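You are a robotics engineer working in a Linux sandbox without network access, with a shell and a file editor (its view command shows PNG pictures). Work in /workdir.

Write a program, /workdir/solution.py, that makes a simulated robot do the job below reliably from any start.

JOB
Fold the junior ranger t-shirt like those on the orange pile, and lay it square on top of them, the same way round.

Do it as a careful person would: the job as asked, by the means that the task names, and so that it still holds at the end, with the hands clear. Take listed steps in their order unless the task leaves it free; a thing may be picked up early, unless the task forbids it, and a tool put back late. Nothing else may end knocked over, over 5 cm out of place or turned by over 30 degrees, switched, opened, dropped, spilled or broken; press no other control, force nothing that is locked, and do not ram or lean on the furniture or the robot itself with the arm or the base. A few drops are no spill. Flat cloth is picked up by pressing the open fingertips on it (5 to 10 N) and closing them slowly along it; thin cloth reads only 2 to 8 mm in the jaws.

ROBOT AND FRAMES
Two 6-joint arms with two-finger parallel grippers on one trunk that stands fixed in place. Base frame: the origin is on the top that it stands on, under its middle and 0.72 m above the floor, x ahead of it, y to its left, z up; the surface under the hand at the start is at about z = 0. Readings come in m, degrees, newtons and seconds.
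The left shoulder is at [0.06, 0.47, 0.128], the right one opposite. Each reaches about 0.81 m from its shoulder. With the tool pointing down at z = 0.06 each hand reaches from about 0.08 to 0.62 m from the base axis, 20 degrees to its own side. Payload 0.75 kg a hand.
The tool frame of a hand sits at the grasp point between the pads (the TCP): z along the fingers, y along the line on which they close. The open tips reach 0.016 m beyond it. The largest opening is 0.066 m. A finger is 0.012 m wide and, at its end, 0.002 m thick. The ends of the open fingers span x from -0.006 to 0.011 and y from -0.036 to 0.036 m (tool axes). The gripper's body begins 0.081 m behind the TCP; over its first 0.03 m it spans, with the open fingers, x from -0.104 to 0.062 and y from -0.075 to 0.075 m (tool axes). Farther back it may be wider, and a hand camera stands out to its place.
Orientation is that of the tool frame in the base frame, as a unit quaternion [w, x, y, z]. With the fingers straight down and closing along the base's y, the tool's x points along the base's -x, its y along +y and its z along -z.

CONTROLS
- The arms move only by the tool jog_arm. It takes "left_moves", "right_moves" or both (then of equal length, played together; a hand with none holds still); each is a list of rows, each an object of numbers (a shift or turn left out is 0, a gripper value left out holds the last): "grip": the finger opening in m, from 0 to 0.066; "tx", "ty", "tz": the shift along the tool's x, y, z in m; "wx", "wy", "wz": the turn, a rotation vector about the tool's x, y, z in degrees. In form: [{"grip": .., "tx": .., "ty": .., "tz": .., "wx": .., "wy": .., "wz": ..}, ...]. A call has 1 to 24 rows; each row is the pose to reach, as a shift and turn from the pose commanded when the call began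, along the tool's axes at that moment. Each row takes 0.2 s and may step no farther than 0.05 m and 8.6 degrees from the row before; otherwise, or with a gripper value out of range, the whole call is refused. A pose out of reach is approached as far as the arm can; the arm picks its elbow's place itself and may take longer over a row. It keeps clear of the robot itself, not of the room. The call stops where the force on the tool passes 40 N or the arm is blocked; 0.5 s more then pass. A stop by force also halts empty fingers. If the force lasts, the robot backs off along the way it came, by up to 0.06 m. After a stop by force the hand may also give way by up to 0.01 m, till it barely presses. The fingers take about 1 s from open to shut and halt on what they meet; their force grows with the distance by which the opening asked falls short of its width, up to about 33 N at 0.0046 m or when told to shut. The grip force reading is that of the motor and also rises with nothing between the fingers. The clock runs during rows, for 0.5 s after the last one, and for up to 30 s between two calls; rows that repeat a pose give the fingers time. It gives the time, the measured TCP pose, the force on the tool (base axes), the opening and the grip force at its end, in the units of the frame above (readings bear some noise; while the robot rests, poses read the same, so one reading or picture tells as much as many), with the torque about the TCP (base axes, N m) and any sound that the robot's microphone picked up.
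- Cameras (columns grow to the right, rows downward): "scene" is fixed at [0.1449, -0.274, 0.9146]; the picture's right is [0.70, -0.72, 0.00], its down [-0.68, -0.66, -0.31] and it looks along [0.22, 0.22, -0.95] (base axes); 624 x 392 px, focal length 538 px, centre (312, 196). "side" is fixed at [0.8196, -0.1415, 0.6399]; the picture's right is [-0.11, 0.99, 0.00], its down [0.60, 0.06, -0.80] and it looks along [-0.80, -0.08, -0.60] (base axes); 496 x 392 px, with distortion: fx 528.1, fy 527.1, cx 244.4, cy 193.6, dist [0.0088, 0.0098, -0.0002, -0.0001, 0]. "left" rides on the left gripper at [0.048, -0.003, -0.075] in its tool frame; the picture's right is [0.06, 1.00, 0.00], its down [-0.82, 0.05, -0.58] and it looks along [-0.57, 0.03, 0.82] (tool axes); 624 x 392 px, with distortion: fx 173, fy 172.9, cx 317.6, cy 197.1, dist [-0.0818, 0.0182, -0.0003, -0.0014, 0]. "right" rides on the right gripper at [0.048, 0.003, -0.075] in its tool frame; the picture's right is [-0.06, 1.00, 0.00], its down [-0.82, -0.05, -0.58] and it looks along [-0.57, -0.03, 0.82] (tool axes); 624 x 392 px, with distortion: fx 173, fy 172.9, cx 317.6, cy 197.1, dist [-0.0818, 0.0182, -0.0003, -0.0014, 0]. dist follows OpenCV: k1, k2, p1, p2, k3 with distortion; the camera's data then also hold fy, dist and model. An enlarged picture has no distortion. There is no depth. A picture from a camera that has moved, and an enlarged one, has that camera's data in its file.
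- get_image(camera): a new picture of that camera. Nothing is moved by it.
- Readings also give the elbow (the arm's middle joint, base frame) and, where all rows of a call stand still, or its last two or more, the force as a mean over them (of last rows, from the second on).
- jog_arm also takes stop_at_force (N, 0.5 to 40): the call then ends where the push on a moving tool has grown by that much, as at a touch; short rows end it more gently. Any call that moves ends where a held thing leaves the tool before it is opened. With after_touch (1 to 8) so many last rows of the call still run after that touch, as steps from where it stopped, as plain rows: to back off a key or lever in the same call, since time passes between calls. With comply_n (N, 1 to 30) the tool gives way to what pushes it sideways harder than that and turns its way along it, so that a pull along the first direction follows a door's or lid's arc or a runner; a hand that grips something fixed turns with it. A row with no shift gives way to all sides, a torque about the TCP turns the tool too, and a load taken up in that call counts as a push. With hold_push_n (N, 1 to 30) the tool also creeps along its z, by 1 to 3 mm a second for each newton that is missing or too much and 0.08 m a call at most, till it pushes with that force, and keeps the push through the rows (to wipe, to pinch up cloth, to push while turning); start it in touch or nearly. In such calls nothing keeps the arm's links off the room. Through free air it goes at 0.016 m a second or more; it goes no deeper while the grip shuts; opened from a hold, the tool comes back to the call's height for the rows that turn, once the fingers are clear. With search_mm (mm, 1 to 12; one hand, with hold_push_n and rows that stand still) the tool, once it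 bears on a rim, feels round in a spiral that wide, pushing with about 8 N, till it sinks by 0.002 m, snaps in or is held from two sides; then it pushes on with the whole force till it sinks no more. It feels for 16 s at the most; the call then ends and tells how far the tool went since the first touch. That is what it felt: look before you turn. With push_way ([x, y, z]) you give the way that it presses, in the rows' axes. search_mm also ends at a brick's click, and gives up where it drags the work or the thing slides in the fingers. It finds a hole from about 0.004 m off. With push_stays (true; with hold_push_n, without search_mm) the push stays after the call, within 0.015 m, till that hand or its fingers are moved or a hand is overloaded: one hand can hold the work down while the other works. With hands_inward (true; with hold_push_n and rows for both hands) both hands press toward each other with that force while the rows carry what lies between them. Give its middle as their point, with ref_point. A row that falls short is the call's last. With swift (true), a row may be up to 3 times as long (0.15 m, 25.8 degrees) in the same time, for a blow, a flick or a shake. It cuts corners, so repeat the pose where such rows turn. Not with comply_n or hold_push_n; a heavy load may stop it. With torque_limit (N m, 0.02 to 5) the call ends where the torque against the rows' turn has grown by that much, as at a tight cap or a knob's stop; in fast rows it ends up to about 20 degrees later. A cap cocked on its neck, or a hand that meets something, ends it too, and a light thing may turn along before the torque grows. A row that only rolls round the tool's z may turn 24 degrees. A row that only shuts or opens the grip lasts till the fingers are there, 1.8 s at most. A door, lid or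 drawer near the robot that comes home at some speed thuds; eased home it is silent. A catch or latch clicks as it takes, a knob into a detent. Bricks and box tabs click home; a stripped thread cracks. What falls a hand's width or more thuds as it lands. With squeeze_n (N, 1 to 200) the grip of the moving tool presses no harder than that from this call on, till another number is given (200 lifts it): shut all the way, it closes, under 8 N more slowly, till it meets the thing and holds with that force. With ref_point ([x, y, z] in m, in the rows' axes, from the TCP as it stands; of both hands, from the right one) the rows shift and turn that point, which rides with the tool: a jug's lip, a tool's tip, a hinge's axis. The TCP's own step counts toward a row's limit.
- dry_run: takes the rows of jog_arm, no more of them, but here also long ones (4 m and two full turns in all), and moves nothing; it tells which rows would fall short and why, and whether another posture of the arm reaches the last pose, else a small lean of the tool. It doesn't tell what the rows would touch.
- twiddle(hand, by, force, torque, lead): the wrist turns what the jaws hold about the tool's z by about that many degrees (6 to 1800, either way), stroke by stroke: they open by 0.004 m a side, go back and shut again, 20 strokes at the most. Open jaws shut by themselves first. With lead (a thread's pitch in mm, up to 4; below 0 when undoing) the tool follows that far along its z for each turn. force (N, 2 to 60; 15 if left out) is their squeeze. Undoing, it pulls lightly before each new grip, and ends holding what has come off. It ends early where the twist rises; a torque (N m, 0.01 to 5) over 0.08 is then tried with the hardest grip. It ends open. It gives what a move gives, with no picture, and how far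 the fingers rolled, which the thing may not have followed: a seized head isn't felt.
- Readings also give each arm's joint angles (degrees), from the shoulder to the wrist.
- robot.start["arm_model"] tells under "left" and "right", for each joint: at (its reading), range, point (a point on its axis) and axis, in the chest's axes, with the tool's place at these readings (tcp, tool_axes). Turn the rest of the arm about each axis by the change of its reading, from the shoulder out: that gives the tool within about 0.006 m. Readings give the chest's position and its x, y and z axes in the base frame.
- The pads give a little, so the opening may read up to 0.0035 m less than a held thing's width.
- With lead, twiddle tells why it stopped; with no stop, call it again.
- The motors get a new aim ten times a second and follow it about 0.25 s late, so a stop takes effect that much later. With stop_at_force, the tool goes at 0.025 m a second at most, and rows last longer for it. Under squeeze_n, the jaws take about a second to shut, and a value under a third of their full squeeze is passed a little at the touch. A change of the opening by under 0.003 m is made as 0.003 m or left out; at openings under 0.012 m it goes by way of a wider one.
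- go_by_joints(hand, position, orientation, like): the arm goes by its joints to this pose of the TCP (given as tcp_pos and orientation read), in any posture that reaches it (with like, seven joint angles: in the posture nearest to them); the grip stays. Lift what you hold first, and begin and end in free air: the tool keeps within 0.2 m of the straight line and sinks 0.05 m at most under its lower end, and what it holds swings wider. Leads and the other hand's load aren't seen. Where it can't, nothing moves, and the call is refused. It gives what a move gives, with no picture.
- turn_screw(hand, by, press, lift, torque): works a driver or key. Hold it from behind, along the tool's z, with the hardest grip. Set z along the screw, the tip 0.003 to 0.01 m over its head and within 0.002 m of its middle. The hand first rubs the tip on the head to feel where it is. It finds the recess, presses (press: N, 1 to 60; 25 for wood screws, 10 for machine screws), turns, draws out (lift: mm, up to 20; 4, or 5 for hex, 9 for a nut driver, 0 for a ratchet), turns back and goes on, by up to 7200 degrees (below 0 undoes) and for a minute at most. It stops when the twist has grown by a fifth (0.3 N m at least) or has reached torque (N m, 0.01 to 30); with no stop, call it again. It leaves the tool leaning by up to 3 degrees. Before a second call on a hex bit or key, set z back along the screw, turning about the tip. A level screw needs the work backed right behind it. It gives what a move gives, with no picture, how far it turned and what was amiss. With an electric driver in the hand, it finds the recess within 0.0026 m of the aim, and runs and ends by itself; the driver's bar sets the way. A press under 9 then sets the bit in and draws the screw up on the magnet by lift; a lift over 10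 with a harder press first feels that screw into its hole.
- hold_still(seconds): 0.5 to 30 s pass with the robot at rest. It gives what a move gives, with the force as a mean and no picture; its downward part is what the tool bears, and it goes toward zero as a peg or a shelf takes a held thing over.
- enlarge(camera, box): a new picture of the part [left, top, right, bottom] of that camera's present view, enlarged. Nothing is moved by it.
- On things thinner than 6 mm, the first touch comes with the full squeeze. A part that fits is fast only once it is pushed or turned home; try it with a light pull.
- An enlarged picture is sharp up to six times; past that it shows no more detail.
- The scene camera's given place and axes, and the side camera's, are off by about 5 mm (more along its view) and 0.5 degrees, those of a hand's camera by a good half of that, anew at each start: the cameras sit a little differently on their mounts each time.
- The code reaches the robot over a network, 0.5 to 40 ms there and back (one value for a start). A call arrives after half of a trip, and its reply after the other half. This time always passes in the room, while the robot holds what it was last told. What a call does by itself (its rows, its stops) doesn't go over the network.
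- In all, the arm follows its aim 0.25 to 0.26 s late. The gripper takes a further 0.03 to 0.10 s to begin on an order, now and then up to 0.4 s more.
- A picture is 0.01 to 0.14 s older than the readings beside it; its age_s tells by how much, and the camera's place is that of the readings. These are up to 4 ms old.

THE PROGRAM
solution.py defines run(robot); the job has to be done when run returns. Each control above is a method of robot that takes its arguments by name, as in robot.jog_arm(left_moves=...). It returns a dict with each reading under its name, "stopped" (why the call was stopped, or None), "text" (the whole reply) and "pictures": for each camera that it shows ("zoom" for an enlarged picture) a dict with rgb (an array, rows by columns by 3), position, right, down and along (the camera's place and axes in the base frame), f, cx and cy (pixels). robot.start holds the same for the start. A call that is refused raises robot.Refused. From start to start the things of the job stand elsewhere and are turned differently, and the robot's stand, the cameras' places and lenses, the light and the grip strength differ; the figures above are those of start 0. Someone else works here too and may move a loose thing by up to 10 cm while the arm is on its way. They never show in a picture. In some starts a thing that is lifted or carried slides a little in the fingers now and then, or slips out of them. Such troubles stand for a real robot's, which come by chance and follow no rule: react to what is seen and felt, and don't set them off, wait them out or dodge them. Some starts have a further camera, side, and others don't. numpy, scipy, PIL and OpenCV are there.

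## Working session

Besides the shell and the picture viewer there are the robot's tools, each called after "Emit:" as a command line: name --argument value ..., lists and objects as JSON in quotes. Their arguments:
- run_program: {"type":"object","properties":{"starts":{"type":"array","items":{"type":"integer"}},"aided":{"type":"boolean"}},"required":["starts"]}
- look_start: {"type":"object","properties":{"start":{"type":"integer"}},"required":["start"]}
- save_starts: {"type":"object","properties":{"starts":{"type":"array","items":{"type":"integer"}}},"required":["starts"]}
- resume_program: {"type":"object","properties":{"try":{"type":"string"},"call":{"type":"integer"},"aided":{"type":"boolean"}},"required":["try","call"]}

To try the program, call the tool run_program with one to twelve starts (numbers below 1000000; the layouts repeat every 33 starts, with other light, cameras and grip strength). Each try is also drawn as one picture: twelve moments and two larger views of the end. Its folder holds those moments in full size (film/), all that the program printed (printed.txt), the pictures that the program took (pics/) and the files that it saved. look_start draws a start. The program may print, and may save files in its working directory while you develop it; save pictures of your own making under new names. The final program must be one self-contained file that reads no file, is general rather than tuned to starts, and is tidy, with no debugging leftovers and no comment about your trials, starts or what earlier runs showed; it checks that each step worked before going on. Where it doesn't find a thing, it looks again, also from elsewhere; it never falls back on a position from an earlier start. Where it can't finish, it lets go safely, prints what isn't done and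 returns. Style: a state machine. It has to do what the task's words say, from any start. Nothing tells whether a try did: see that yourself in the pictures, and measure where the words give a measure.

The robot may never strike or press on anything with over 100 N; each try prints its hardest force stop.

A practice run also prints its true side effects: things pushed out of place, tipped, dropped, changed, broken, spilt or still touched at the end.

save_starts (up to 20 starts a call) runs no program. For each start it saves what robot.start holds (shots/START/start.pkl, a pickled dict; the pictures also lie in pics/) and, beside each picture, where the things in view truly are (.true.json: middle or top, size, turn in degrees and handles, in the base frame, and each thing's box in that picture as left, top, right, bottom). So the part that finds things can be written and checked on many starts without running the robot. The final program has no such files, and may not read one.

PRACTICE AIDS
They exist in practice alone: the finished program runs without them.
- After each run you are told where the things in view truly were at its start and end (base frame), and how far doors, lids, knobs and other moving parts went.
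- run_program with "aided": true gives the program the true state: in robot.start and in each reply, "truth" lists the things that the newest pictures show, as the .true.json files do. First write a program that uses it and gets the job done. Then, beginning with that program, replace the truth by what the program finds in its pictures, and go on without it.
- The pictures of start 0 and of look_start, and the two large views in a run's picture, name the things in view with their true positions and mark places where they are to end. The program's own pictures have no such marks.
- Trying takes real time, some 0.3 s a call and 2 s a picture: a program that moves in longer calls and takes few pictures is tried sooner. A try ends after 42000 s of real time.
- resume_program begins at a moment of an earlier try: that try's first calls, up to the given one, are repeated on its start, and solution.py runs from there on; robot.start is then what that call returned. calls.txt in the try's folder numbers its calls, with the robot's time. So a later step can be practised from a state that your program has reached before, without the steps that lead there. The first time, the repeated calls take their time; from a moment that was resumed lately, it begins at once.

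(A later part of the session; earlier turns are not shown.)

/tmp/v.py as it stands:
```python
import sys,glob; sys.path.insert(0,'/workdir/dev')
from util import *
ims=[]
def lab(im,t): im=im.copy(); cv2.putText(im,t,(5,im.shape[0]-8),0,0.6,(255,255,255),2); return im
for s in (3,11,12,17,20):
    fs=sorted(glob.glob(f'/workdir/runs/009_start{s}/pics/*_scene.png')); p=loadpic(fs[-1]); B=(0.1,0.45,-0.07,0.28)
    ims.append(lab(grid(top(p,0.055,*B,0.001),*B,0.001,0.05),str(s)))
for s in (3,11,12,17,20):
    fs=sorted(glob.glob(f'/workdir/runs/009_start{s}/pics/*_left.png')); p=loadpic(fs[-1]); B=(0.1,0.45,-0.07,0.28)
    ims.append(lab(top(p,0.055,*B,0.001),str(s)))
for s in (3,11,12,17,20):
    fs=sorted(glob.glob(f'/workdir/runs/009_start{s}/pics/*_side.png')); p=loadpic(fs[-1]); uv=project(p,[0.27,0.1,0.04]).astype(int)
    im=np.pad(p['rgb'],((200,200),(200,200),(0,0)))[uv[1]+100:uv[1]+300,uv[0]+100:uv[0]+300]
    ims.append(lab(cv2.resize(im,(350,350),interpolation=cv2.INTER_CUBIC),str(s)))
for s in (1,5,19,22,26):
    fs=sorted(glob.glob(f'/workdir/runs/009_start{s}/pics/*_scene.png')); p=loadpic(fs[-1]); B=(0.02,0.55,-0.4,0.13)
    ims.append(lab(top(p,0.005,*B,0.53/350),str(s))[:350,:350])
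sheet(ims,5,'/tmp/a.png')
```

```bash
cd /workdir/dev && cat h.py ids.py v.py mk.sh fake.py res2.py; ls /workdir/runs | tail -30
```

```text
import time, pickle, traceback
_t0=time.time(); _S={'state':'','n':0}; _rec={'views':[],'loc':[],'truth':[]}
np.set_printoptions(suppress=True, precision=3, linewidth=170)
def _log(*x): open('log.txt','a').write(' '.join(map(str,x))+'\n')
class _Spy:
    def __init__(s,r): s.r=r; s.start=r.start; s.Refused=r.Refused; s.pic=None; s.last=r.start
    def _t(s,rep):
        if rep.get('truth'): _rec['truth'].append((_S['state'],rep.get('clock'),rep['truth']))
    def jog_arm(s,**k): s.last=s.r.jog_arm(**k); return s.last
    def get_image(s,camera):
        rep=s.r.get_image(camera=camera); s.pic=rep['pictures'][camera]; s._t(rep); _S['truth']=rep.get('truth'); return rep
_vi=View.__init__
def _vinit(s,hands,camera):
    _vi(s,hands,camera); d={k:v for k,v in s.__dict__.items() if k in('camera','position','axes','lens','distortion','tcp','jacobian')}
    d['rgb']=hands.robot.pic.get('rgb'); d['state']=_S['state']; d['truth']=_S.get('truth'); s.id=len(_rec['views']); _rec['views'].append(d)
View.__init__=_vinit
_loc=locate
def _g(g): return 'None' if g is None else f'c{g.centre[:2]} h{g.heading:.1f} L{g.length:.3f} W{g.width:.3f} t{g.thickness:.3f} sup{g.support:.2f} sh{g.sharpness:.2f}'
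def locate(views,errors,garment,other=None,stretch=0.003):
    t=time.process_time(); g=_loc(views,errors,garment,other,stretch)
    tr=[(x['centre'][:2],x.get('yaw')) for x in (_rec['views'][views[-1].id]['truth'] or []) if ('size' in x)==(garment.thickness>0.015)]
    _log('  LOC',[v.id for v in views],_g(g),f'{time.process_time()-t:.1f}s',tr[:2])
    _rec['loc'].append(dict(state=_S['state'],ids=[v.id for v in views],errors=errors.copy(),garment=dict(garment.__dict__),other=other and dict(other.__dict__),stretch=stretch,found=g and dict(g.__dict__))); return g
_play=Hands.play
def _p(s,tracks,**k):
    try: _play(s,tracks,**k)
    finally:
        r=s.robot.last; o=f'[{time.time()-_t0:4.0f} {r["clock"]:.0f}] {_S["state"][:9]} {r.get("stopped") or ""}'
        for h in tracks:
            a=s.arms[h]; p=a.point(0); goal=tracks[h][-1][0]; e='' if goal is None else np.round((p-goal[0])*1000).astype(int)
            o+=f' | {h[0]} {p} e{e} F{np.round(r.get(h+"_force",0)).astype(int)} w{a.width*1000:.1f} d{a.drop*1000:.0f}'
        _log(o)
        odd=[l for l in r.get('text','').split('\n') if 'short' in l or 'body' in l or 'sound' in l]
        if odd: _log('   ODD',odd)
    if _S['state'] in SNAP:
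        try: s.robot.r.get_image(camera='side')
        except Exception: pass
Hands.play=_p
def _wrap(name):
    f=getattr(Job,name)
    def g(s):
        _S['state']=name; _S['job']=s; _log('STATE',name)
        if name in STOP: return None
        return f(s)
    g.__name__=name; setattr(Job,name,g)
for _n in [n for n in ('survey','measure_pile','take_middle','halve','fetch_pile','take_side','stack','inspect','tidy','return_pile','finish') if hasattr(Job,n)]: _wrap(_n)
_ret=Job.return_pile
def _profile(s):
    if not s.visits['profile']:
        s.visits['profile']=1; _S['state']='profile'; p=s.pile
        try:
            for along,left,yaw,pitch in ((0.06,0.2,-90,25),(0.21,0.02,-180,20)):
                y=p.heading+yaw; P=p.at(along,left)
                s.hands.move(left=[s.left.reach(P+0.16*UP,y,pitch)]); s.hands.move(left=[s.left.reach(P+0.05*UP,y,pitch)]); s.look('left'); s.hands.move(left=[s.left.reach(P+0.18*UP,y,pitch)])
        except Trouble as e: _log('profile',e)
    return _ret(s)
_profile.__name__='return_pile'; Job.return_pile=_profile
_pp=Job.push_pile
def _push(s,*a): _log('  PUSH',np.array(a)); _pp(s,*a); _log('  expect',_g(s.pile))
Job.push_pile=_push
_run=run
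def run(robot):
    S=which(robot); globals().get('T',{}).update(VAR.get(S,{})); _log(S,VAR.get(S))
    try: _run(_Spy(robot))
    except Exception as e:
        print('FAIL',_S['state'],repr(e)[:150]); _log(traceback.format_exc())
    for v in _rec['views']: v['rgb']=None if v['rgb'] is None else cv2.imencode('.png',v['rgb'])[1]
    _rec['var']=VAR.get(S); pickle.dump(_rec,open('rec.pkl','wb'))
IDS={0: [0.3501, 0.0391, 0.2045, 0.428, -0.3989, 0.248], 1: [0.3525, 0.0232, 0.2077, 0.304, -0.3475, 0.2853], 2: [0.288, 0.0071, 0.2045, 0.3759, -0.3594, 0.2831], 3: [0.35, 0.0441, 0.2046, 0.3118, -0.2789, 0.3012], 4: [0.3486, 0.0506, 0.2044, 0.3264, -0.3729, 0.3033], 5: [0.2879, 0.0092, 0.2049, 0.3741, -0.4206, 0.247], 6: [0.288, 0.0097, 0.2048, 0.2739, -0.2239, 0.3162], 7: [0.3496, 0.0426, 0.2046, 0.3284, -0.2583, 0.2665], 8: [0.3501, 0.0415, 0.2044, 0.3002, -0.2913, 0.3014], 9: [0.2887, 0.0049, 0.2044, 0.3, -0.2915, 0.2699], 10: [0.2875, 0.0146, 0.205, 0.3217, -0.3052, 0.3108], 11: [0.3523, 0.0244, 0.2042, 0.3526, -0.3325, 0.2668], 12: [0.2882, 0.001, 0.2049, 0.2791, -0.2163, 0.3192], 13: [0.2883, 0.012, 0.205, 0.2785, -0.2177, 0.3157], 14: [0.2879, 0.0006, 0.2043, 0.2693, -0.2299, 0.3341], 15: [0.3513, 0.0278, 0.2043, 0.3264, -0.3729, 0.2897], 16: [0.3495, 0.0456, 0.2045, 0.346, -0.3906, 0.24], 17: [0.3505, 0.0351, 0.2044, 0.355, -0.4018, 0.3011], 18: [0.2875, 0.0131, 0.2044, 0.3457, -0.3621, 0.2519], 19: [0.2878, 0.007, 0.2046, 0.4157, -0.3369, 0.2446], 20: [0.3506, 0.0363, 0.2044, 0.3066, -0.3188, 0.2441], 21: [0.2887, 0.001, 0.2047, 0.3301, -0.2565, 0.2866], 22: [0.2873, 0.012, 0.2045, 0.371, -0.3776, 0.3047], 23: [0.3486, 0.0483, 0.205, 0.3238, -0.3586, 0.2795], 24: [0.3511, 0.0332, 0.2044, 0.3103, -0.2811, 0.3323], 25: [0.2879, 0.0109, 0.2044, 0.3724, -0.4205, 0.2472], 26: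 [0.3508, 0.0319, 0.2041, 0.4205, -0.3745, 0.2577], 27: [0.3496, 0.0416, 0.2044, 0.3208, -0.2681, 0.2914], 28: [0.2883, -0.0081, 0.2044, 0.3393, -0.3217, 0.3102], 29: [0.2882, -0.0146, 0.2045, 0.3008, -0.2905, 0.2685], 30: [0.3487, 0.0476, 0.2047, 0.353, -0.3175, 0.3016], 31: [0.2879, 0.0054, 0.2044, 0.3531, -0.305, 0.2333], 32: [0.3521, 0.0211, 0.2044, 0.3145, -0.334, 0.2616]}
def which(robot):
    P=[t for t in robot.start.get("truth") or [] if "size" in t]
    if P:
        c=max(P,key=lambda t:t["centre"][2])["centre"]
        return min(PILE,key=lambda s:np.hypot(PILE[s][0]-c[0],PILE[s][1]-c[1]))
    v=np.r_[robot.start["left_tcp_pos"],robot.start["right_tcp_pos"]]
    return min(IDS,key=lambda s:np.linalg.norm(v-IDS[s]))
PILE={0: (0.32, 0.262, 23.0), 1: (0.283, 0.332, 22.0), 2: (0.348, 0.357, -11.0), 3: (0.28, 0.242, -12.0), 4: (0.335, 0.336, 10.0), 5: (0.327, 0.264, 27.0), 6: (0.347, 0.326, -10.0), 7: (0.349, 0.336, -4.0), 8: (0.36, 0.339, -11.0), 9: (0.361, 0.287, 20.0), 10: (0.271, 0.313, 21.0), 11: (0.285, 0.318, -13.0), 12: (0.335, 0.38, 2.0), 13: (0.358, 0.368, 3.0), 14: (0.271, 0.258, -10.0), 15: (0.29, 0.304, -19.0), 16: (0.338, 0.371, -19.0), 17: (0.286, 0.334, 9.0), 18: (0.371, 0.34, 5.0), 19: (0.343, 0.284, 21.0), 20: (0.306, 0.282, 15.0), 21: (0.38, 0.366, 6.0), 22: (0.318, 0.295, 14.0), 23: (0.291, 0.358, -9.0), 24: (0.36, 0.348, -22.0), 25: (0.309, 0.281, 11.0), 26: (0.31, 0.275, 22.0), 27: (0.297, 0.356, -6.0), 28: (0.24, 0.3, -12.0), 29: (0.383, 0.362, 1.0), 30: (0.251, 0.279, -26.0), 31: (0.336, 0.246, 27.0), 32: (0.323, 0.246, 23.0)}
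SNAP=(); STOP=()
VAR={1:dict(slant=22,skim=0.003),10:dict(slant=22,skim=0.005),12:dict(slant=22,skim=0.007),9:dict(slant=22,skim=0.010),
     16:dict(slant=16,skim=0.002),17:dict(slant=16,skim=0.005),2:dict(slant=16,skim=0.008),14:dict(slant=16,skim=0.011),
     23:dict(slant=10,skim=-0.002),32:dict(slant=10,skim=0.004),18:dict(slant=10,skim=0.009),26:dict(slant=16,skim=-0.001)}
def take_side(s):
    for c,h in ((s.home.centre,s.home.heading),(WORK_SPOT,WORK_HEADING),(np.array([.37,.30,0]),20),(WORK_SPOT,WORK_HEADING),(np.array([.29,.36,0]),-15),(WORK_SPOT,WORK_HEADING),(s.home.centre,s.home.heading)):
        _log('SLID',s.slide_pile(c,h))
    return s.finish
Job.take_side=take_side
#!/bin/bash
cd /workdir; cat "$@" > solution.py; python3 -m py_compile solution.py && date
import sys,os; sys.path.insert(0,'/workdir/dev')
from util import load, project
import numpy as np, cv2
from scipy.spatial.transform import Rotation as Rot
class Fake:
    class Refused(Exception): pass
    def __init__(s,n,G):
        s.G=G; s.start=load(n); s.a={h:G['Arm'](s.start,h) for h in ('left','right')}; s.st=dict(s.start); s.t=0; s.trace=[]
        s.mount={}
        for h,a in s.a.items():
            p=s.start['pictures'][h]; s.mount[h]=(a.told[1].T@(np.array(p['position'])-a.told[0]),{k:a.told[1].T@np.array(p[k]) for k in('right','down','along')})
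        Ga,cut,way=G['Garment'],G['cut_pattern'],G['way']; px,py,pa=G['PILE'][n%33]
        s.pile=Ga(cut(0.222,0.172),0.042,np.array([px,py,0]),pa); s.flat=Ga(cut(),0.004,np.array([0.4905,-0.053,0])-0.224*way(12),12); s.shirt=s.flat; s.shut=0
    def jog_arm(s,hold_push_n=None,**kw):
        n=0; G=s.G
        for h,a in s.a.items():
            rows=kw.get(h+'_moves')
            if not rows: continue
            p0,R0=a.told; pp,RR=p0,R0; n=len(rows); assert n<=24
            for r in rows:
                p=p0+R0@[r['tx'],r['ty'],r['tz']]; R=R0@Rot.from_rotvec([r['wx'],r['wy'],r['wz']],degrees=True).as_matrix()
                assert np.linalg.norm(p-pp)<=0.05 and np.degrees(Rot.from_matrix(RR.T@R).magnitude())<=8.6,(p,pp)
                pp,RR=p,R; q0=a.joints; a.joints=a.inverse(p,R,a.joints); x,Q,_=a.forward(a.joints); miss=np.linalg.norm(x-p)+0.1*Rot.from_matrix(Q.T@R).magnitude()
                s.trace.append((s.t,h,p,R,a.joints.copy(),miss,np.abs(a.joints-q0).max(),G['_S']['state']))
                if 'grip' in r: a.width=max(r['grip'],0.007)
            if hold_push_n and a.width>0.01: p=p+R[:,2]*np.clip(p[2]-(0.058 if G['_S']['state']=='measure_pile' else 0.019),0,0.002*n)
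            a.told=p,R; q=np.zeros(7); q[a.used]=a.joints; x=Rot.from_matrix(R).as_quat()
            s.st.update({h+'_tcp_pos':p,h+'_orientation':[x[3],*x[:3]],h+'_joint angles':q,h+'_width':a.width})
        st=G['_S']['state']
        if st=='halve': s.shirt=G['Garment'](G['cut_pattern'](0.23),0.01,G['CREASE_SPOT']-0.115*G['way'](88),88)
        if st=='stack' and s.shirt is not None: s.shirt=None; s.pile=G['replace'](s.pile,thickness=0.063)
        s.t+=0.2*n+0.5; s.st.update(clock=s.t,stopped=None); return dict(s.st)
    def get_image(s,camera):
        if camera=='side': return {}
        G=s.G; job=G['_S']['job']
        if G['_S']['state'] in('fetch_pile','return_pile') and job.pile is not None and job.home is not None: s.pile=G['replace'](s.pile,centre=job.pile.centre,heading=job.pile.heading)
        p=dict(s.start['pictures'][camera])
        if camera in s.a:
            x,R=s.a[camera].told; p['position']=x+R@s.mount[camera][0]
            for k,v in s.mount[camera][1].items(): p[k]=R@v
        im=np.full((392,624,3),(170,165,155),np.uint8)
        v=G['View'].__new__(G['View']); v.lens=np.array([[p['f'],0,p['cx']-.5],[0,p.get('fy',p['f']),p['cy']-.5],[0,0,1]]); v.distortion=np.asarray(p.get('dist',np.zeros(5)),float)
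        if camera not in s.__dict__: s.__dict__[camera]=v.rays_of(np.stack(np.meshgrid(np.arange(624),np.arange(392)),-1).reshape(-1,2))
        A=np.stack([p['right'],p['down'],p['along']],1)
        for g in (s.shirt,s.pile):
            if g is None: continue
            m=np.zeros((1400,1600),np.uint8); cv2.fillPoly(m,[np.round((g.corners()+[0.4,0.8])[:,::-1]*1000).astype(np.int32)],1)
            for z in {min(0.005,g.thickness/2),g.thickness/2,max(g.thickness-0.006,g.thickness/2)}:
                P=(G['land']((np.array(p['position']),A),s.__dict__[camera],z)+[0.4,0.8])*1000
                im[cv2.remap(m,P[:,::-1].reshape(392,624,2).astype(np.float32),None,cv2.INTER_NEAREST)>0]=(160,80,35)
        if camera in s.a: im[250:]=20
        p['rgb']=im; return {'pictures':{camera:p}}
def one(n):
    G={'__name__':'sol'}; import types; m=types.ModuleType('sol'); sys.modules['sol']=m; G=m.__dict__; exec(open('/workdir/solution.py').read(),G)
    os.makedirs(f'/tmp/fake/{n}',exist_ok=True); os.chdir(f'/tmp/fake/{n}')
    open('log.txt','w'); f=Fake(n,G); G['run'](f); L=open('log.txt').read()
    o=f'{n} t {f.t:.0f} last {G["_S"]["state"]} pushes {L.count("PUSH")} jump {max(t[6] for t in f.trace):.0f}'; seen=set()
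    for t in f.trace:
        c=np.array([[x,y,z] for x in (-0.104,0.062) for y in (-0.075,0.075) for z in (-0.081,-0.111)])@t[3].T+t[2]
        if (t[5]>0.003 or t[6]>25 or c[:,2].min()<0.02) and (t[0],t[1]) not in seen: seen.add((t[0],t[1])); o+=f'\n    {t[7]} {t[0]:.1f} {t[1]} {t[2].round(3)} {t[4].round()} miss {t[5]:.3f} jump {t[6]:.0f} low {c[:,2].min():.3f}'
    return o
if __name__=='__main__':
    from multiprocessing import Pool
    cv2.setNumThreads(1)
    with Pool(4) as P: print('\n'.join(P.map(one,list(map(int,sys.argv[1:])),1)))
from rv import *
run=sys.argv[1]; ims=[]
for s in list(map(int,sys.argv[2:])) or starts(run):
    try: R=rec(run,s)
    except Exception: continue
    after=[d for d in R['views'] if d['state']=='inspect']
    if not after: continue
    e=R['loc'][-1]['errors']
    for k in range(0,len(after)-1,2):
        T=after[k+1]['truth'] or after[k]['truth']; sh=[t for t in T if 'size' not in t]; P=sorted([t for t in T if 'size' in t],key=lambda t:-t['centre'][2])
        if not P: continue
        h=P[0]['yaw']-90; g=M.Garment(M.cut_pattern(.229,.189),.042,M.flat(P[0]['centre']),h)
        B=np.c_[M.way(h),M.way(h+90)]; f=lambda p:np.round((np.array(p)-P[0]['centre'])@B*1000).astype(int)
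        (a,to),(b,_)=(rect(view(d),e,g,0.042+0.016) for d in after[k:k+2])
        im=b.copy(); im[:,200:]=a[:,200:]; box(im,to,0.229,0.189,(0,255,255))
        o=f'{s}.{k//2}'
        if sh:
            o+=f' top{sh[0]["top_z"]} z{sh[0]["centre"][2]} open{sh[0]["lies_open"]}'; print(o,f'c{f(sh[0]["centre"])} n{f(sh[0]["neck"])}',*(f(c) for c in sh[0]['corners']),'own',*(f(c) for c in sh[0]['own_corners']),R['var'])
        text(im,o,14); text(im,' '.join(f'{k[:2]}{v*1000 if abs(v)<1 else v:.0f}' for k,v in (R['var'] or {}).items())); ims.append(im)
sheet(ims,4 if len(ims)>6 else 3,'/tmp/a.png')
012_start18
012_start2
012_start23
012_start26
012_start32
012_start9
013_start34
013_start35
013_start42
013_start43
013_start45
013_start47
013_start49
013_start50
013_start51
013_start56
013_start59
013_start65
014_start1
014_start10
014_start12
014_start14
014_start16
014_start17
014_start18
014_start2
014_start23
014_start26
014_start32
014_start9
```

```bash
cd /workdir/dev && sed -n 320,655p main.py
```

```text
        if camera in HANDS:
            arm = hands.arms[camera]
            self.tcp, self.jacobian = arm.read_pose[0], arm.forward(arm.joints)[2]
        self.labels = label_pixels(picture["rgb"])
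        points, normals = outline_pixels(self.labels)
        self.rays, self.rays_out, self.rays_along = (
            self.rays_of(points + step) for step in (0, normals, normals[:, ::-1] * [1, -1]))

    def rays_of(self, pixels):
        if not len(pixels):
            return np.zeros((0, 3))
        ideal = cv2.undistortPointsIter(np.asarray(pixels, float).reshape(-1, 1, 2), self.lens, self.distortion,
                                        None, None, (3, 30, 1e-6)).reshape(-1, 2)
        return np.c_[ideal, np.ones(len(ideal))]

    def place(self, errors):
        """The camera's true position and axes."""
        if self.camera not in HANDS:
            return self.position + errors[:3], turn(errors[3:6]) @ self.axes
        own = errors[6 + 12 * HANDS.index(self.camera):][:12]
        error = self.jacobian @ own[:6]
        spin = turn(error[3:])
        return (self.tcp + error[:3] + spin @ (self.position + self.axes @ own[6:9] - self.tcp),
                spin @ self.axes @ turn(own[9:]))

    def edges(self, errors, thickness):
        """The outline of cloth this thick on the table: points, outward normals and size of a pixel."""
        place = self.place(errors)
        top, foot = max(thickness - 0.006, thickness / 2), min(0.005, thickness / 2)
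        points, out, along = (land(place, rays, top) for rays in (self.rays, self.rays_out, self.rays_along))
        normals = (along - points)[:, ::-1] * [1, -1]
        normals /= np.linalg.norm(normals, axis=1, keepdims=True) + 1e-12
        grain = np.sum((out - points) * normals, axis=1)
        normals *= np.sign(grain)[:, None]
        facing = np.sum(normals * (place[0][:2] - points), axis=1) > 0
        return np.where(facing[:, None], land(place, self.rays, foot), points), normals, np.abs(grain)

    def labels_at(self, errors, points):
        """The labels of a grid of points; 0 where they are not seen well."""
        position, axes = self.place(errors)
        rays = (points - position).reshape(-1, 3)
        local = rays @ axes
        length = np.linalg.norm(rays, axis=1)
        seen = (local[:, 2] > 0.42 * length) & (-rays[:, 2] > 0.42 * length)
        local[~seen] = UP
        pixels = cv2.projectPoints(local, np.zeros(3), np.zeros(3), self.lens, self.distortion)[0][:, 0]
        pixels[~seen] = -10
        return cv2.remap(self.labels, pixels.reshape(*points.shape[:2], 2).astype(np.float32), None,
                         cv2.INTER_NEAREST)


def calibrate(scene, views, shirt):
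    """Errors of the cameras and joints that make all views of the flat shirt agree.

    They are the scene camera's shift and turn, then for each hand six joint
    offsets and its camera's shift and turn.
    """
    spread = np.r_[[0.005] * 3, [0.008] * 3,
                   np.tile(np.r_[np.radians([1, 1, 1, 3, 2.5, 4]), [0.0015] * 3, [0.003] * 3], 2)]
    errors = np.zeros(30)
    on_shirt = np.flatnonzero(shirt.match(*scene.edges(errors, LAYER)[:2], 0.012)[1])

    def misses(trial):
        return np.concatenate([
            np.sum((land(view.place(trial), own, LAYER / 2) - land(scene.place(trial), other, LAYER / 2))
                   * normals, axis=1) / noise for view, own, other, normals, noise in pairs])

    for gate in (0.04, 0.03, 0.02, 0.012, 0.007, 0.004, 0.003):
        known, known_normals, _ = (part[on_shirt] for part in scene.edges(errors, LAYER))
        tree, pairs = cKDTree(np.c_[known, 1.5 * gate * known_normals]), []
        for view in views:
            points, normals, grain = (part[::3] for part in view.edges(errors, LAYER))
            distance, nearest = tree.query(np.c_[points, 1.5 * gate * normals])
            good = (distance < gate + 1.5 * grain) & (grain < 0.006)
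            pairs.append((view, view.rays[::3][good], scene.rays[on_shirt[nearest[good]]],
                          known_normals[nearest[good]], np.hypot(grain[good], 0.0012)))
        for _ in range(2):
            miss = misses(errors)
            slope = np.stack([(misses(errors + 0.01 * step) - miss) / 0.01 for step in np.diag(spread)], axis=1)
            weight = 0.15 / (1 + (miss * 0.004 / gate) ** 2)
            errors = errors - spread * np.linalg.solve(slope.T @ (slope * weight[:, None]) + np.eye(30),
                                                       slope.T @ (weight * miss) + errors / spread)
    return errors if min(len(pair[1]) for pair in pairs) >= 25 else None


# ---------------------------------------------------------------- garments

def cut_pattern(length=np.inf, width=np.inf):
    """The closed outline of a shirt folded to this length and width, about its middle."""
    half = PATTERN
    for axis, limit in ((0, length), (1, width / 2)):
        beyond = np.flatnonzero(half[:, axis] > limit)
        if len(beyond):
            inner, outer = half[beyond[0] - 1], half[beyond[0]]
            crossing = inner + (outer - inner) * (limit - inner[axis]) / (outer[axis] - inner[axis])
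            half = np.r_[half[:beyond[0]], [crossing], [(half[-1, 0], limit)] if axis else np.zeros((0, 2))]
    half = half - [half[:, 0].max() / 2, 0]
    return np.r_[half, half[:0:-1] * [1, -1]][::-1]


@dataclass(frozen=True)
class Garment:
    """An outline lying on the table. Its heading points from the collar to the hem."""
    shape: np.ndarray
    thickness: float
    centre: np.ndarray = None
    heading: float = 0.0
    support: float = 0.0        # share of the outline that the pictures confirm
    sharpness: float = 0.0      # how closely they do

    @property
    def length(self):
        return np.ptp(self.shape[:, 0])

    @property
    def width(self):
        """Width of the body, without the sleeves."""
        return np.ptp(self.shape[self.shape[:, 0] > self.shape[:, 0].max() - 1e-6, 1])

    def at(self, along, left):
        return self.centre + along * way(self.heading) + left * way(self.heading + 90)

    def corners(self):
        return self.at(self.shape[:, :1], self.shape[:, 1:])[:, :2]

    def rim(self, counts=None):
        """Closely spaced points of the outline, their outward normals, and how many each side has."""
        starts = self.corners()
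        sides = np.roll(starts, -1, axis=0) - starts
        lengths = np.linalg.norm(sides, axis=1)
        counts = np.ceil(lengths / 0.002).astype(int) if counts is None else counts
        parts = np.concatenate([(np.arange(count) + 0.5) / count for count in counts])[:, None]
        return (np.repeat(starts, counts, axis=0) + parts * np.repeat(sides, counts, axis=0),
                np.repeat(sides[:, ::-1] * [1, -1] / lengths[:, None], counts, axis=0), counts)

    def match(self, points, normals, gate):
        """For each edge point the nearest point of the rim, and whether it belongs to it."""
        rim, rim_normals, _ = self.rim()
        distance, nearest = cKDTree(np.c_[rim, 1.3 * gate * rim_normals]).query(np.c_[points, 1.3 * gate * normals])
        return nearest, distance < gate


def seen_edges(views, errors, thickness):
    points, normals, grain = map(np.concatenate, zip(*(view.edges(errors, thickness) for view in views)))
    return points[grain < 0.004], normals[grain < 0.004]


def search(views, errors, garment, other=None):
    """The rough place where the outline best holds cloth and is ringed by table, or None.

    A garment that has a place is looked for near it; the other garment is left out.
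    """
    cell, corner = 0.005, np.array([-0.15, -0.7, garment.thickness / 2])
    grid = corner + cell * np.stack([*np.mgrid[:180, :280], np.zeros((180, 280))], axis=-1)
    ground = np.clip(sum(view.labels_at(errors, grid) for view in views), -1, 1)
    if other is not None:
        cv2.fillPoly(ground, [np.round((other.corners() - corner[:2]) / cell)[:, ::-1].astype(np.int32)], -0.5)
    anywhere = garment.centre is None
    allowed = anywhere or np.linalg.norm((grid - garment.centre)[..., :2], axis=-1) < 0.16
    radius = int(np.linalg.norm(garment.shape, axis=1).max() / cell) + 7
    best, found = 0.45, None
    for heading in garment.heading + (np.arange(-180, 180, 4) if anywhere else np.arange(-44, 45, 4)):
        inside = np.zeros((2 * radius + 1,) * 2, np.float32)
        corners = replace(garment, centre=np.zeros(3), heading=heading).corners()
        cv2.fillPoly(inside, [np.round(corners / cell + radius)[:, ::-1].astype(np.int32)], 1)
        ring = cv2.dilate(inside, np.ones((11, 11), np.uint8)) - inside
        score = allowed * cv2.filter2D(ground, -1, (inside / inside.sum() - ring / ring.sum()) / 2,
                                       borderType=cv2.BORDER_CONSTANT)
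        if score.max() > best:
            best = score.max()
            found = replace(garment, centre=flat(grid.reshape(-1, 3)[score.argmax()]), heading=heading)
    return found


def fit(views, errors, garment, stretch):
    """Shift, turn and stretch (by about that share) the outline till it lies on the seen edges."""
    points, normals = seen_edges(views, errors, garment.thickness)

    def changed(change):
        return replace(garment, shape=garment.shape * (1 + change[3:]), centre=garment.centre + flat(change),
                       heading=wrap(garment.heading + np.degrees(change[2])))

    def misses(trial):
        rim, rim_normals, _ = changed(trial).rim(counts)
        miss = np.sum((points[good] - rim[nearest[good]]) * rim_normals[nearest[good]], axis=1)
        return np.r_[miss / (0.4 * gate), trial * [100, 100, 10, 3 / stretch, 3 / stretch] / 3]

    change = np.zeros(5)
    for gate in (0.025, 0.015, 0.009, 0.006):
        counts = changed(change).rim()[2]
        nearest, good = changed(change).match(points, normals, gate)
        change = least_squares(misses, change, loss="soft_l1", x_scale=0.01, max_nfev=8).x
    result = changed(change)
    nearest, good = result.match(points, normals, 0.008)
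    near, close = (result.match(points, normals, gate)[1].sum() for gate in (0.02, 0.004))
    return replace(result, support=len(np.unique(nearest[good] // 4)) * 4 / counts.sum(),
                   sharpness=close / max(near, 1))


def locate(views, errors, garment, other=None, stretch=0.003):
    """The garment as these views show it, or None."""
    rough = search(views, errors, garment, other)
    if rough is None:
        return None
    turns = (0, 180) if garment.centre is None else (0,)
    found = max((fit(views, errors, replace(rough, heading=rough.heading + extra), stretch) for extra in turns),
                key=lambda candidate: candidate.support * candidate.sharpness)
    return found if found.support > 0.4 else None


def apart(one, other):
    return np.linalg.norm(one.centre - other.centre), abs(wrap(one.heading - other.heading))


# ---------------------------------------------------------------- the job

class Job:
    """The state machine. Each state does one step, checks it and returns the next state."""

    def __init__(self, robot):
        self.hands = Hands(robot)
        self.left, self.right = self.hands.left, self.hands.right
        self.errors = np.zeros(30)
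        self.shirt = None       # the shirt, flat or halved, while it lies on the table
        self.pile = None
        self.home = None        # the pile as it stood before it was slid
        self.holds = None       # where the left and the right hand took the cloth
        self.stacked = False
        self.visits = Counter()
        self.faults = []

    # ---- looking

    def look(self, *cameras):
        return [View(self.hands, camera) for camera in cameras]

    def look_down(self, point, yaw, height=0.33):
        """A view from the left hand with this point in the part that its fingers leave free."""
        self.hands.move(grip=WIDE_OPEN, left=[self.left.reach(point + 0.02 * way(yaw) + height * UP, yaw)])
        return self.look("left")

    def look_around(self):
        """Views from ever new places over the table."""
        for y in (0.35, 0.15, 0.5):
            self.hands.move(grip=WIDE_OPEN, left=[self.left.reach(np.array([0.33, y, 0.36]), -90)],
                            right=[self.right.reach(np.array([0.33, -y - 0.05, 0.36]), 90)])
            yield self.look("left", "right", "scene")

    def find(self, name, garment, views, other=None, stretch=0.003):
        """Locate a garment in these views, else in further ones."""
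        more = self.look_around()
        while (found := locate(views, self.errors, garment, other, stretch)) is None:
            extra = next(more, None)
            if extra is None:
                raise Trouble(f"the {name} was not found")
            views = views[-3:] + extra
        return found

    def across_pile(self):
        """The left hand's yaw for a look across the pile."""
        return wrap(2 * self.pile.heading) / 2 - 90

    def check_pile(self):
        views = self.look_down(self.pile.centre, self.across_pile())
        self.pile = self.find("pile", self.pile, views, self.shirt)

    def park(self):
        self.hands.move(grip=WIDE_OPEN, left=[self.left.reach(PARKED["left"], -90, 15)],
                        right=[self.right.reach(PARKED["right"], 60)])

    # ---- handling

    def holding(self, least=0.001):
        return min(self.left.width, self.right.width) > least

    def carry(self, step, route):
        """Take the two pinches through a list of (left, right) poses; the cloth must stay in both."""
        self.hands.move(step=step, **dict(zip(HANDS, zip(*route))))
        if not self.holding():
            raise Trouble("the shirt slipped out of the fingers")

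    def put_back(self):
        """Undo a pinch that has not taken the cloth well."""
        self.hands.move(step=0.02, **{hand: [self.hands.shifted(hand, up=-0.015)] for hand in HANDS})
        self.hands.play({hand: [(None, 0.04)] for hand in HANDS})
        self.hands.move(**{hand: [self.hands.shifted(hand, up=0.1)] for hand in HANDS})

    def from_foot(self, points):
        """Distance from the left arm's foot."""
        return np.linalg.norm((points - self.left.pivots[0])[..., :2], axis=-1)

    def push_pile(self, side, distance, swing):
        """Push with both open fingertips on the lowest shirt, this far and steering by swing.

        side is the push's direction from the pile's heading, a multiple of 90.
        """
        pile = self.pile
        deep, wide = (pile.width, pile.length) if side % 180 else (pile.length, pile.width)
        swing = np.clip(swing, -np.degrees(10 * distance), np.degrees(10 * distance))
        gyration = (pile.length ** 2 + pile.width ** 2) / 12
        offset = np.clip(-gyration * np.radians(swing) / distance, 0.045 - wide / 2, wide / 2 - 0.045)
        centre, heading = pile.centre, wrap(pile.heading + side)
        backwards = abs(wrap(heading + swing / 2 + 45)) > 90     # keeps the wrist away from its stops

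        def hand(gap, height):
            tips = centre - (deep / 2 + gap) * way(heading) + offset * way(heading + 90) + height * UP
            outward = way(heading + 90) * np.sign(way(heading + 90) @ (tips - self.left.pivots[0]))
            tips = next((tips + shift * outward for shift in np.arange(0, 0.04, 0.004)
                         if self.from_foot(tips + shift * outward) > 0.205), tips + 0.04 * outward)
            yaw, pitch = (heading - 180, -T['slant']) if backwards else (heading, T['slant'])
            return self.left.reach(tips, yaw, pitch, beyond=TIP, level=True)

        self.hands.move(grip=WIDE_OPEN, left=[hand(0.04, pile.thickness + 0.07)])
        self.hands.move(step=0.025, left=[hand(0.04, 0.014)])
        self.hands.press(["left"], 3, 4)
        height = self.left.point(TIP)[2] + T["skim"]    # lower tips jam on the table, higher ones part the pile
        self.hands.rise(["left"], 0.02)
        legs = [[hand(gap, height)] for gap in (0.036, 0.028, 0.02)]
        route, count = [], int(distance / 0.012) + 1
        for _ in range(count):
            centre = centre + distance / count * way(heading + swing / count / 2)
            heading += swing / count
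            route.append(hand(0.009, height))
        for leg in legs + [route[first:first + 4] for first in range(0, count, 4)]:
            self.left.trim(UP)
            self.hands.move(step=0.015, left=leg)
        self.pile = replace(pile, centre=centre, heading=wrap(heading - side))
        self.hands.move(step=0.03, left=[hand(0.038, 0.016), hand(0.04, pile.thickness + 0.09)])

    def next_push(self, centre, heading):
        """The (side, distance, swing) of the next push toward this place, or None once it is there."""
        pile = self.pile
        swing = wrap(heading - pile.heading)

        def split(lengthwise):
            ways = np.c_[way(lengthwise), way(pile.heading + swing / 2 + 90)]
```

```bash
cd /workdir/dev && cat rv.py t8.py t9.py; sed -n '/def push_pile/,/def next_push/p' main_012.py
```

```text
"""helpers for rec.pkl"""
import sys,glob,pickle,types; sys.path.insert(0,'/workdir/dev')
import numpy as np, cv2
from util import sheet
M=types.ModuleType('M'); sys.modules['M']=M; exec(open('/workdir/dev/main.py').read(),M.__dict__)
np.set_printoptions(suppress=True,precision=3,linewidth=170)
def rec(run,s): return pickle.load(open(f'/workdir/runs/{run}_start{s}/rec.pkl','rb'))
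def view(d):
    v=M.View.__new__(M.View); v.__dict__.update(d); v.rgb=cv2.imdecode(d['rgb'],1)
    v.labels=M.label_pixels(v.rgb); p,n=M.outline_pixels(v.labels)
    v.rays,v.rays_out,v.rays_along=(v.rays_of(p+s) for s in (0,n,n[:,::-1]*[1,-1])); return v
def G(d): return d and M.Garment(**{k:v for k,v in d.items() if k in M.Garment.__dataclass_fields__})
def rect(v,errors,g,z,ha=0.17,hb=0.15,res=0.001):
    a,b=np.meshgrid(np.arange(ha,-ha,-res),np.arange(hb,-hb,-res),indexing='ij')
    P=g.at(a[...,None],b[...,None])+z*M.UP; pos,A=v.place(errors); L=(P-pos).reshape(-1,3)@A
    bad=L[:,2]<0.3*np.linalg.norm(L,axis=1); L[bad]=[0,0,1]
    px=cv2.projectPoints(L,np.zeros(3),np.zeros(3),v.lens,v.distortion)[0][:,0]; px[bad]=-10
    im=cv2.remap(v.rgb,px.reshape(*a.shape,2).astype(np.float32),None,cv2.INTER_CUBIC)
    im=np.clip(im*(200/np.percentile(im,95)),0,255).astype(np.uint8)
    to=lambda Q:np.round(np.c_[(hb-Q[:,1])/res,(ha-Q[:,0])/res]).astype(np.int32)
    return im,to
def box(im,to,l,w,col,c=(0,0)): cv2.polylines(im,[to(np.array([[1,1],[1,-1],[-1,-1],[-1,1]])*[l/2,w/2]+c)],True,col,1,cv2.LINE_AA)
def text(im,t,y=-6): cv2.putText(im,t,(4,im.shape[0]+y if y<0 else y),0,0.42,(0,0,0),3); cv2.putText(im,t,(4,im.shape[0]+y if y<0 else y),0,0.42,(255,255,255),1)
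def starts(run): return sorted(int(d.split('start')[-1]) for d in glob.glob(f'/workdir/runs/{run}_start*'))
import re,glob,sys,numpy as np
def pushes(d):
    L=open(d+'/log.txt').read().split('\n'); prev=None
    def tr(l):
        m=re.findall(r'\(\[([\d.-]+), ([\d.-]+)\], ([\d.-]+)\)',l); return np.array(m,float) if len(m)==2 else None
    for i,l in enumerate(L):
        if 'LOC' in l and tr(l) is not None: prev=tr(l)
        if 'PUSH' in l:
            rows=[]; nxt=None
            for k in L[i+1:]:
                if k.startswith('['):
                    m=re.search(r'\| l \[([^\]]*)\] e(\S*?\[[^\]]*\]|) F\[([^\]]*)\]',k); st=re.search(r'at (\d+) N',k)
                    z=float(m[1].split()[2])
                    if z<0.07: rows.append((z*1000-15,float(m[3].split()[2]),int(st[1]) if st else 0,m[2]==''))
                if 'LOC' in k: nxt=tr(k); break
            yield np.array(l.split('[')[1].strip(']').split(),float),rows,prev,nxt
if __name__=='__main__':
  for run in sys.argv[1:2]:
    for d in sorted(glob.glob(f'/workdir/runs/{run}_start*')):
      if sys.argv[2:] and d.split('start')[-1] not in sys.argv[2:]: continue
      print('==',d[-12:],open(d+'/log.txt').readline().strip()[:90])
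      for a,rows,prev,nxt in pushes(d):
        s=f'{a[0]:4.0f} {a[1]*1000:3.0f}: '+' '.join(f'{"T" if t else ""}{z:.0f}'+(f'({f:.0f})' if f>6 and not t else '')+(f'STOP{st}' if st else '') for z,f,st,t in rows)
        if nxt is not None and prev is not None: s+=f' | mv {np.linalg.norm((nxt-prev)[1,:2])*1000:.0f} off {np.linalg.norm(nxt[0,:2]-nxt[1,:2])*1000:.0f}'
        print(s)
from rv import *
import re
for run in sys.argv[1:]:
  for s in starts(run):
    try: R=rec(run,s)
    except Exception: continue
    after=[d for d in R['views'] if d['state']=='inspect']
    if not after: continue
    T=after[1]['truth'] or after[0]['truth']
    if not T: continue
    sh=[t for t in T if 'size' not in t]; P=sorted([t for t in T if 'size' in t],key=lambda t:-t['centre'][2])
    if not sh or not P: continue
    h=P[0]['yaw']-90; B=np.c_[M.way(h),M.way(h+90),M.UP]; c=M.flat(P[0]['centre'])+0.042*M.UP; f=lambda p:np.round((np.array(p)-c)@B*1000).astype(int)
    L=[l for l in open(f'/workdir/runs/{run}_start{s}/log.txt') if re.match(r'\[.*\] stack',l)]
    pts=[[f(np.array(x.split(),float)) for x in re.findall(r'\| [lr] \[([^\]]*)\]',l)] for l in L]
    k=int(np.argmax([p[0][1] for p in pts]))
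    print(' '.join(f'{run}/{s} turn L{pts[k][0]} R{pts[k][1]} mid L{pts[k+1][0][1:]} R{pts[k+1][1][1:]} end L{pts[k+2][0]} R{pts[k+2][1]} -> top{sh[0]["top_z"]} c{f(sh[0]["centre"])} n{f(sh[0]["neck"])[:2]} FL{f(sh[0]["corners"][0])[:2]} NL{f(sh[0]["corners"][1])[:2]} NR{f(sh[0]["corners"][2])[:2]} FR{f(sh[0]["corners"][3])[:2]}'.split()))
    def push_pile(self, side, distance, swing):
        """Push with both open fingertips on the lowest shirt, this far and steering by swing.

        side is the push's direction from the pile's heading, a multiple of 90.
        """
        pile = self.pile
        deep, wide = (pile.width, pile.length) if side % 180 else (pile.length, pile.width)
        swing = np.clip(swing, -np.degrees(10 * distance), np.degrees(10 * distance))
        gyration = (pile.length ** 2 + pile.width ** 2) / 12
        offset = np.clip(-gyration * np.radians(swing) / distance, 0.045 - wide / 2, wide / 2 - 0.045)
        centre, heading = pile.centre, wrap(pile.heading + side)
        backwards = abs(wrap(heading + swing / 2 + 45)) > 90     # keeps the wrist away from its stops

        def hand(gap, height):
            tips = centre - (deep / 2 + gap) * way(heading) + offset * way(heading + 90) + height * UP
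            outward = way(heading + 90) * np.sign(way(heading + 90) @ (tips - self.left.pivots[0]))
            tips = next((tips + shift * outward for shift in np.arange(0, 0.04, 0.004)
                         if self.from_foot(tips + shift * outward) > 0.205), tips + 0.04 * outward)
            yaw, pitch = (heading - 180, -22) if backwards else (heading, 22)
            return self.left.reach(tips, yaw, pitch, beyond=TIP, level=True)

        self.hands.move(grip=WIDE_OPEN, left=[hand(0.038, pile.thickness + 0.07)])
        self.hands.move(step=0.025, left=[hand(0.038, 0.022), hand(0.012, 0.016)])
        self.left.trim(UP)
        route, count = [], int(distance / 0.016) + 1
        for _ in range(count):
            centre = centre + distance / count * way(heading + swing / count / 2)
            heading += swing / count
            route.append(hand(0.009, 0.014))
        self.hands.move(step=0.02, left=route)
        self.pile = replace(pile, centre=centre, heading=wrap(heading - side))
        self.hands.move(step=0.03, left=[hand(0.038, 0.02), hand(0.04, pile.thickness + 0.09)])

    def next_push(self, centre, heading):
```

View /workdir/start0/pics/000_scene.png

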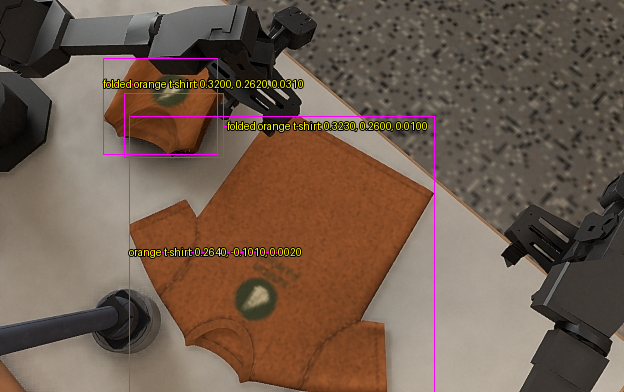

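```bash
cd /workdir/dev && python3 res2.py 013 && python3 t9.py 012 013
```

```text
42.0 top0.087 z0.055 open0.27 c[7 0] n[-106   -3] [82 98] [-94  95] [-94 -92] [103 -81] own [-97 -19] [-89  19] [ -9 -47] [-19  53] None
42.1 top0.077 z0.053 open0.27 c[7 1] n[-106   -2] [80 99] [-99  91] [-95 -91] [105 -84] own [-96 -18] [-89  19] [ -9 -47] [-19  53] None
45.0 top0.095 z0.055 open0.27 c[10  1] n[-106    0] [106  78] [-98  91] [-90 -84] [ 96 -85] own [-83  -1] [-80   6] [-13 -53] [-4 42] {}
45.1 top0.081 z0.054 open0.27 c[10  1] n[-104    2] [106  78] [-98  92] [-90 -83] [ 99 -87] own [-83  -1] [-80   6] [-13 -53] [-2 40] {}
49.0 top0.096 z0.059 open0.25 c[9 1] n[-103    1] [89 78] [-98  66] [-93 -86] [105 -77] own [-91 -18] [-77   8] [ -4 -43] [-5 49] {}
49.1 top0.082 z0.056 open0.25 c[10  5] n[-101   10] [95 83] [-108   63] [-88 -83] [108 -74] own [-90 -16] [-77   9] [ -4 -43] [-5 52] {}
012/1 turn L[ 94 113 164] R[-66 104 163] mid L[-5 99] R[-12 87] end L[ 95 -74 38] R[-68 -79 41] -> top0.085 c[ 5 1 14] n[-113 -9] FL[95 68] NL[-111 91] NR[-99 -96] FR[105 -82]
012/2 turn L[ 97 119 152] R[-68 112 152] mid L[-10 103] R[-16 88] end L[ 91 -75 37] R[-73 -77 40] -> top0.098 c[ 9 8 13] n[-108 0] FL[108 59] NL[-97 110] NR[-100 -84] FR[104 -83]
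012/14 turn L[ 94 134 166] R[-74 126 162] mid L[ -5 101] R[-10 88] end L[ 93 -74 38] R[-71 -78 41] -> top0.08 c[ 7 5 10] n[-107 -3] FL[103 90] NL[-94 107] NR[-98 -88] FR[ 99 -91]
012/16 turn L[ 78 130 159] R[-68 113 152] mid L[ -1 107] R[-16 89] end L[ 90 -69 37] R[-65 -82 39] -> top0.11 c[11 2 16] n[-102 -1] FL[101 87] NL[-100 79] NR[-96 -91] FR[100 -84]
012/18 turn L[142 136 164] R[-14 122 166] mid L[ 7 100] R[-7 87] end L[152 -63 39] R[-10 -75 39] -> top0.076 c[74 -1 9] n[-38 0] FL[178 62] NL[-38 89] NR[-21 -98] FR[174 -76]
012/23 turn L[ 90 146 157] R[-76 139 149] mid L[ 0 106] R[-6 88] end L[ 86 -66 36] R[-81 -68 41] -> top0.092 c[ 4 7 13] n[-110 -1] FL[94 93] NL[-102 101] NR[-106 -84] FR[102 -76]
012/32 turn L[ 92 122 171] R[-66 104 156] mid L[ -4 101] R[-12 87] end L[ 90 -71 39] R[-71 -74 40] -> top0.076 c[16 1 11] n[-101 -3] FL[121 93] NL[-88 97] NR[ -86 -102] FR[104 -89]
013/42 turn L[ 80 130 179] R[-77 112 159] mid L[ -3 107] R[-10 87] end L[ 82 -74 39] R[-75 -74 40] -> top0.087 c[ 7 0 13] n[-106 -3] FL[82 98] NL[-94 95] NR[-94 -92] FR[103 -81]
013/45 turn L[ 76 128 177] R[-75 107 161] mid L[ -6 105] R[-14 88] end L[ 78 -71 40] R[-74 -77 39] -> top0.095 c[10 1 13] n[-106 0] FL[106 78] NL[-98 91] NR[-90 -84] FR[ 96 -85]
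013/49 turn L[ 85 129 179] R[-71 104 161] mid L[ -3 107] R[-16 87] end L[ 89 -73 39] R[-69 -83 40] -> top0.096 c[ 9 1 17] n[-103 1] FL[89 78] NL[-98 66] NR[-93 -86] FR[105 -77]
```

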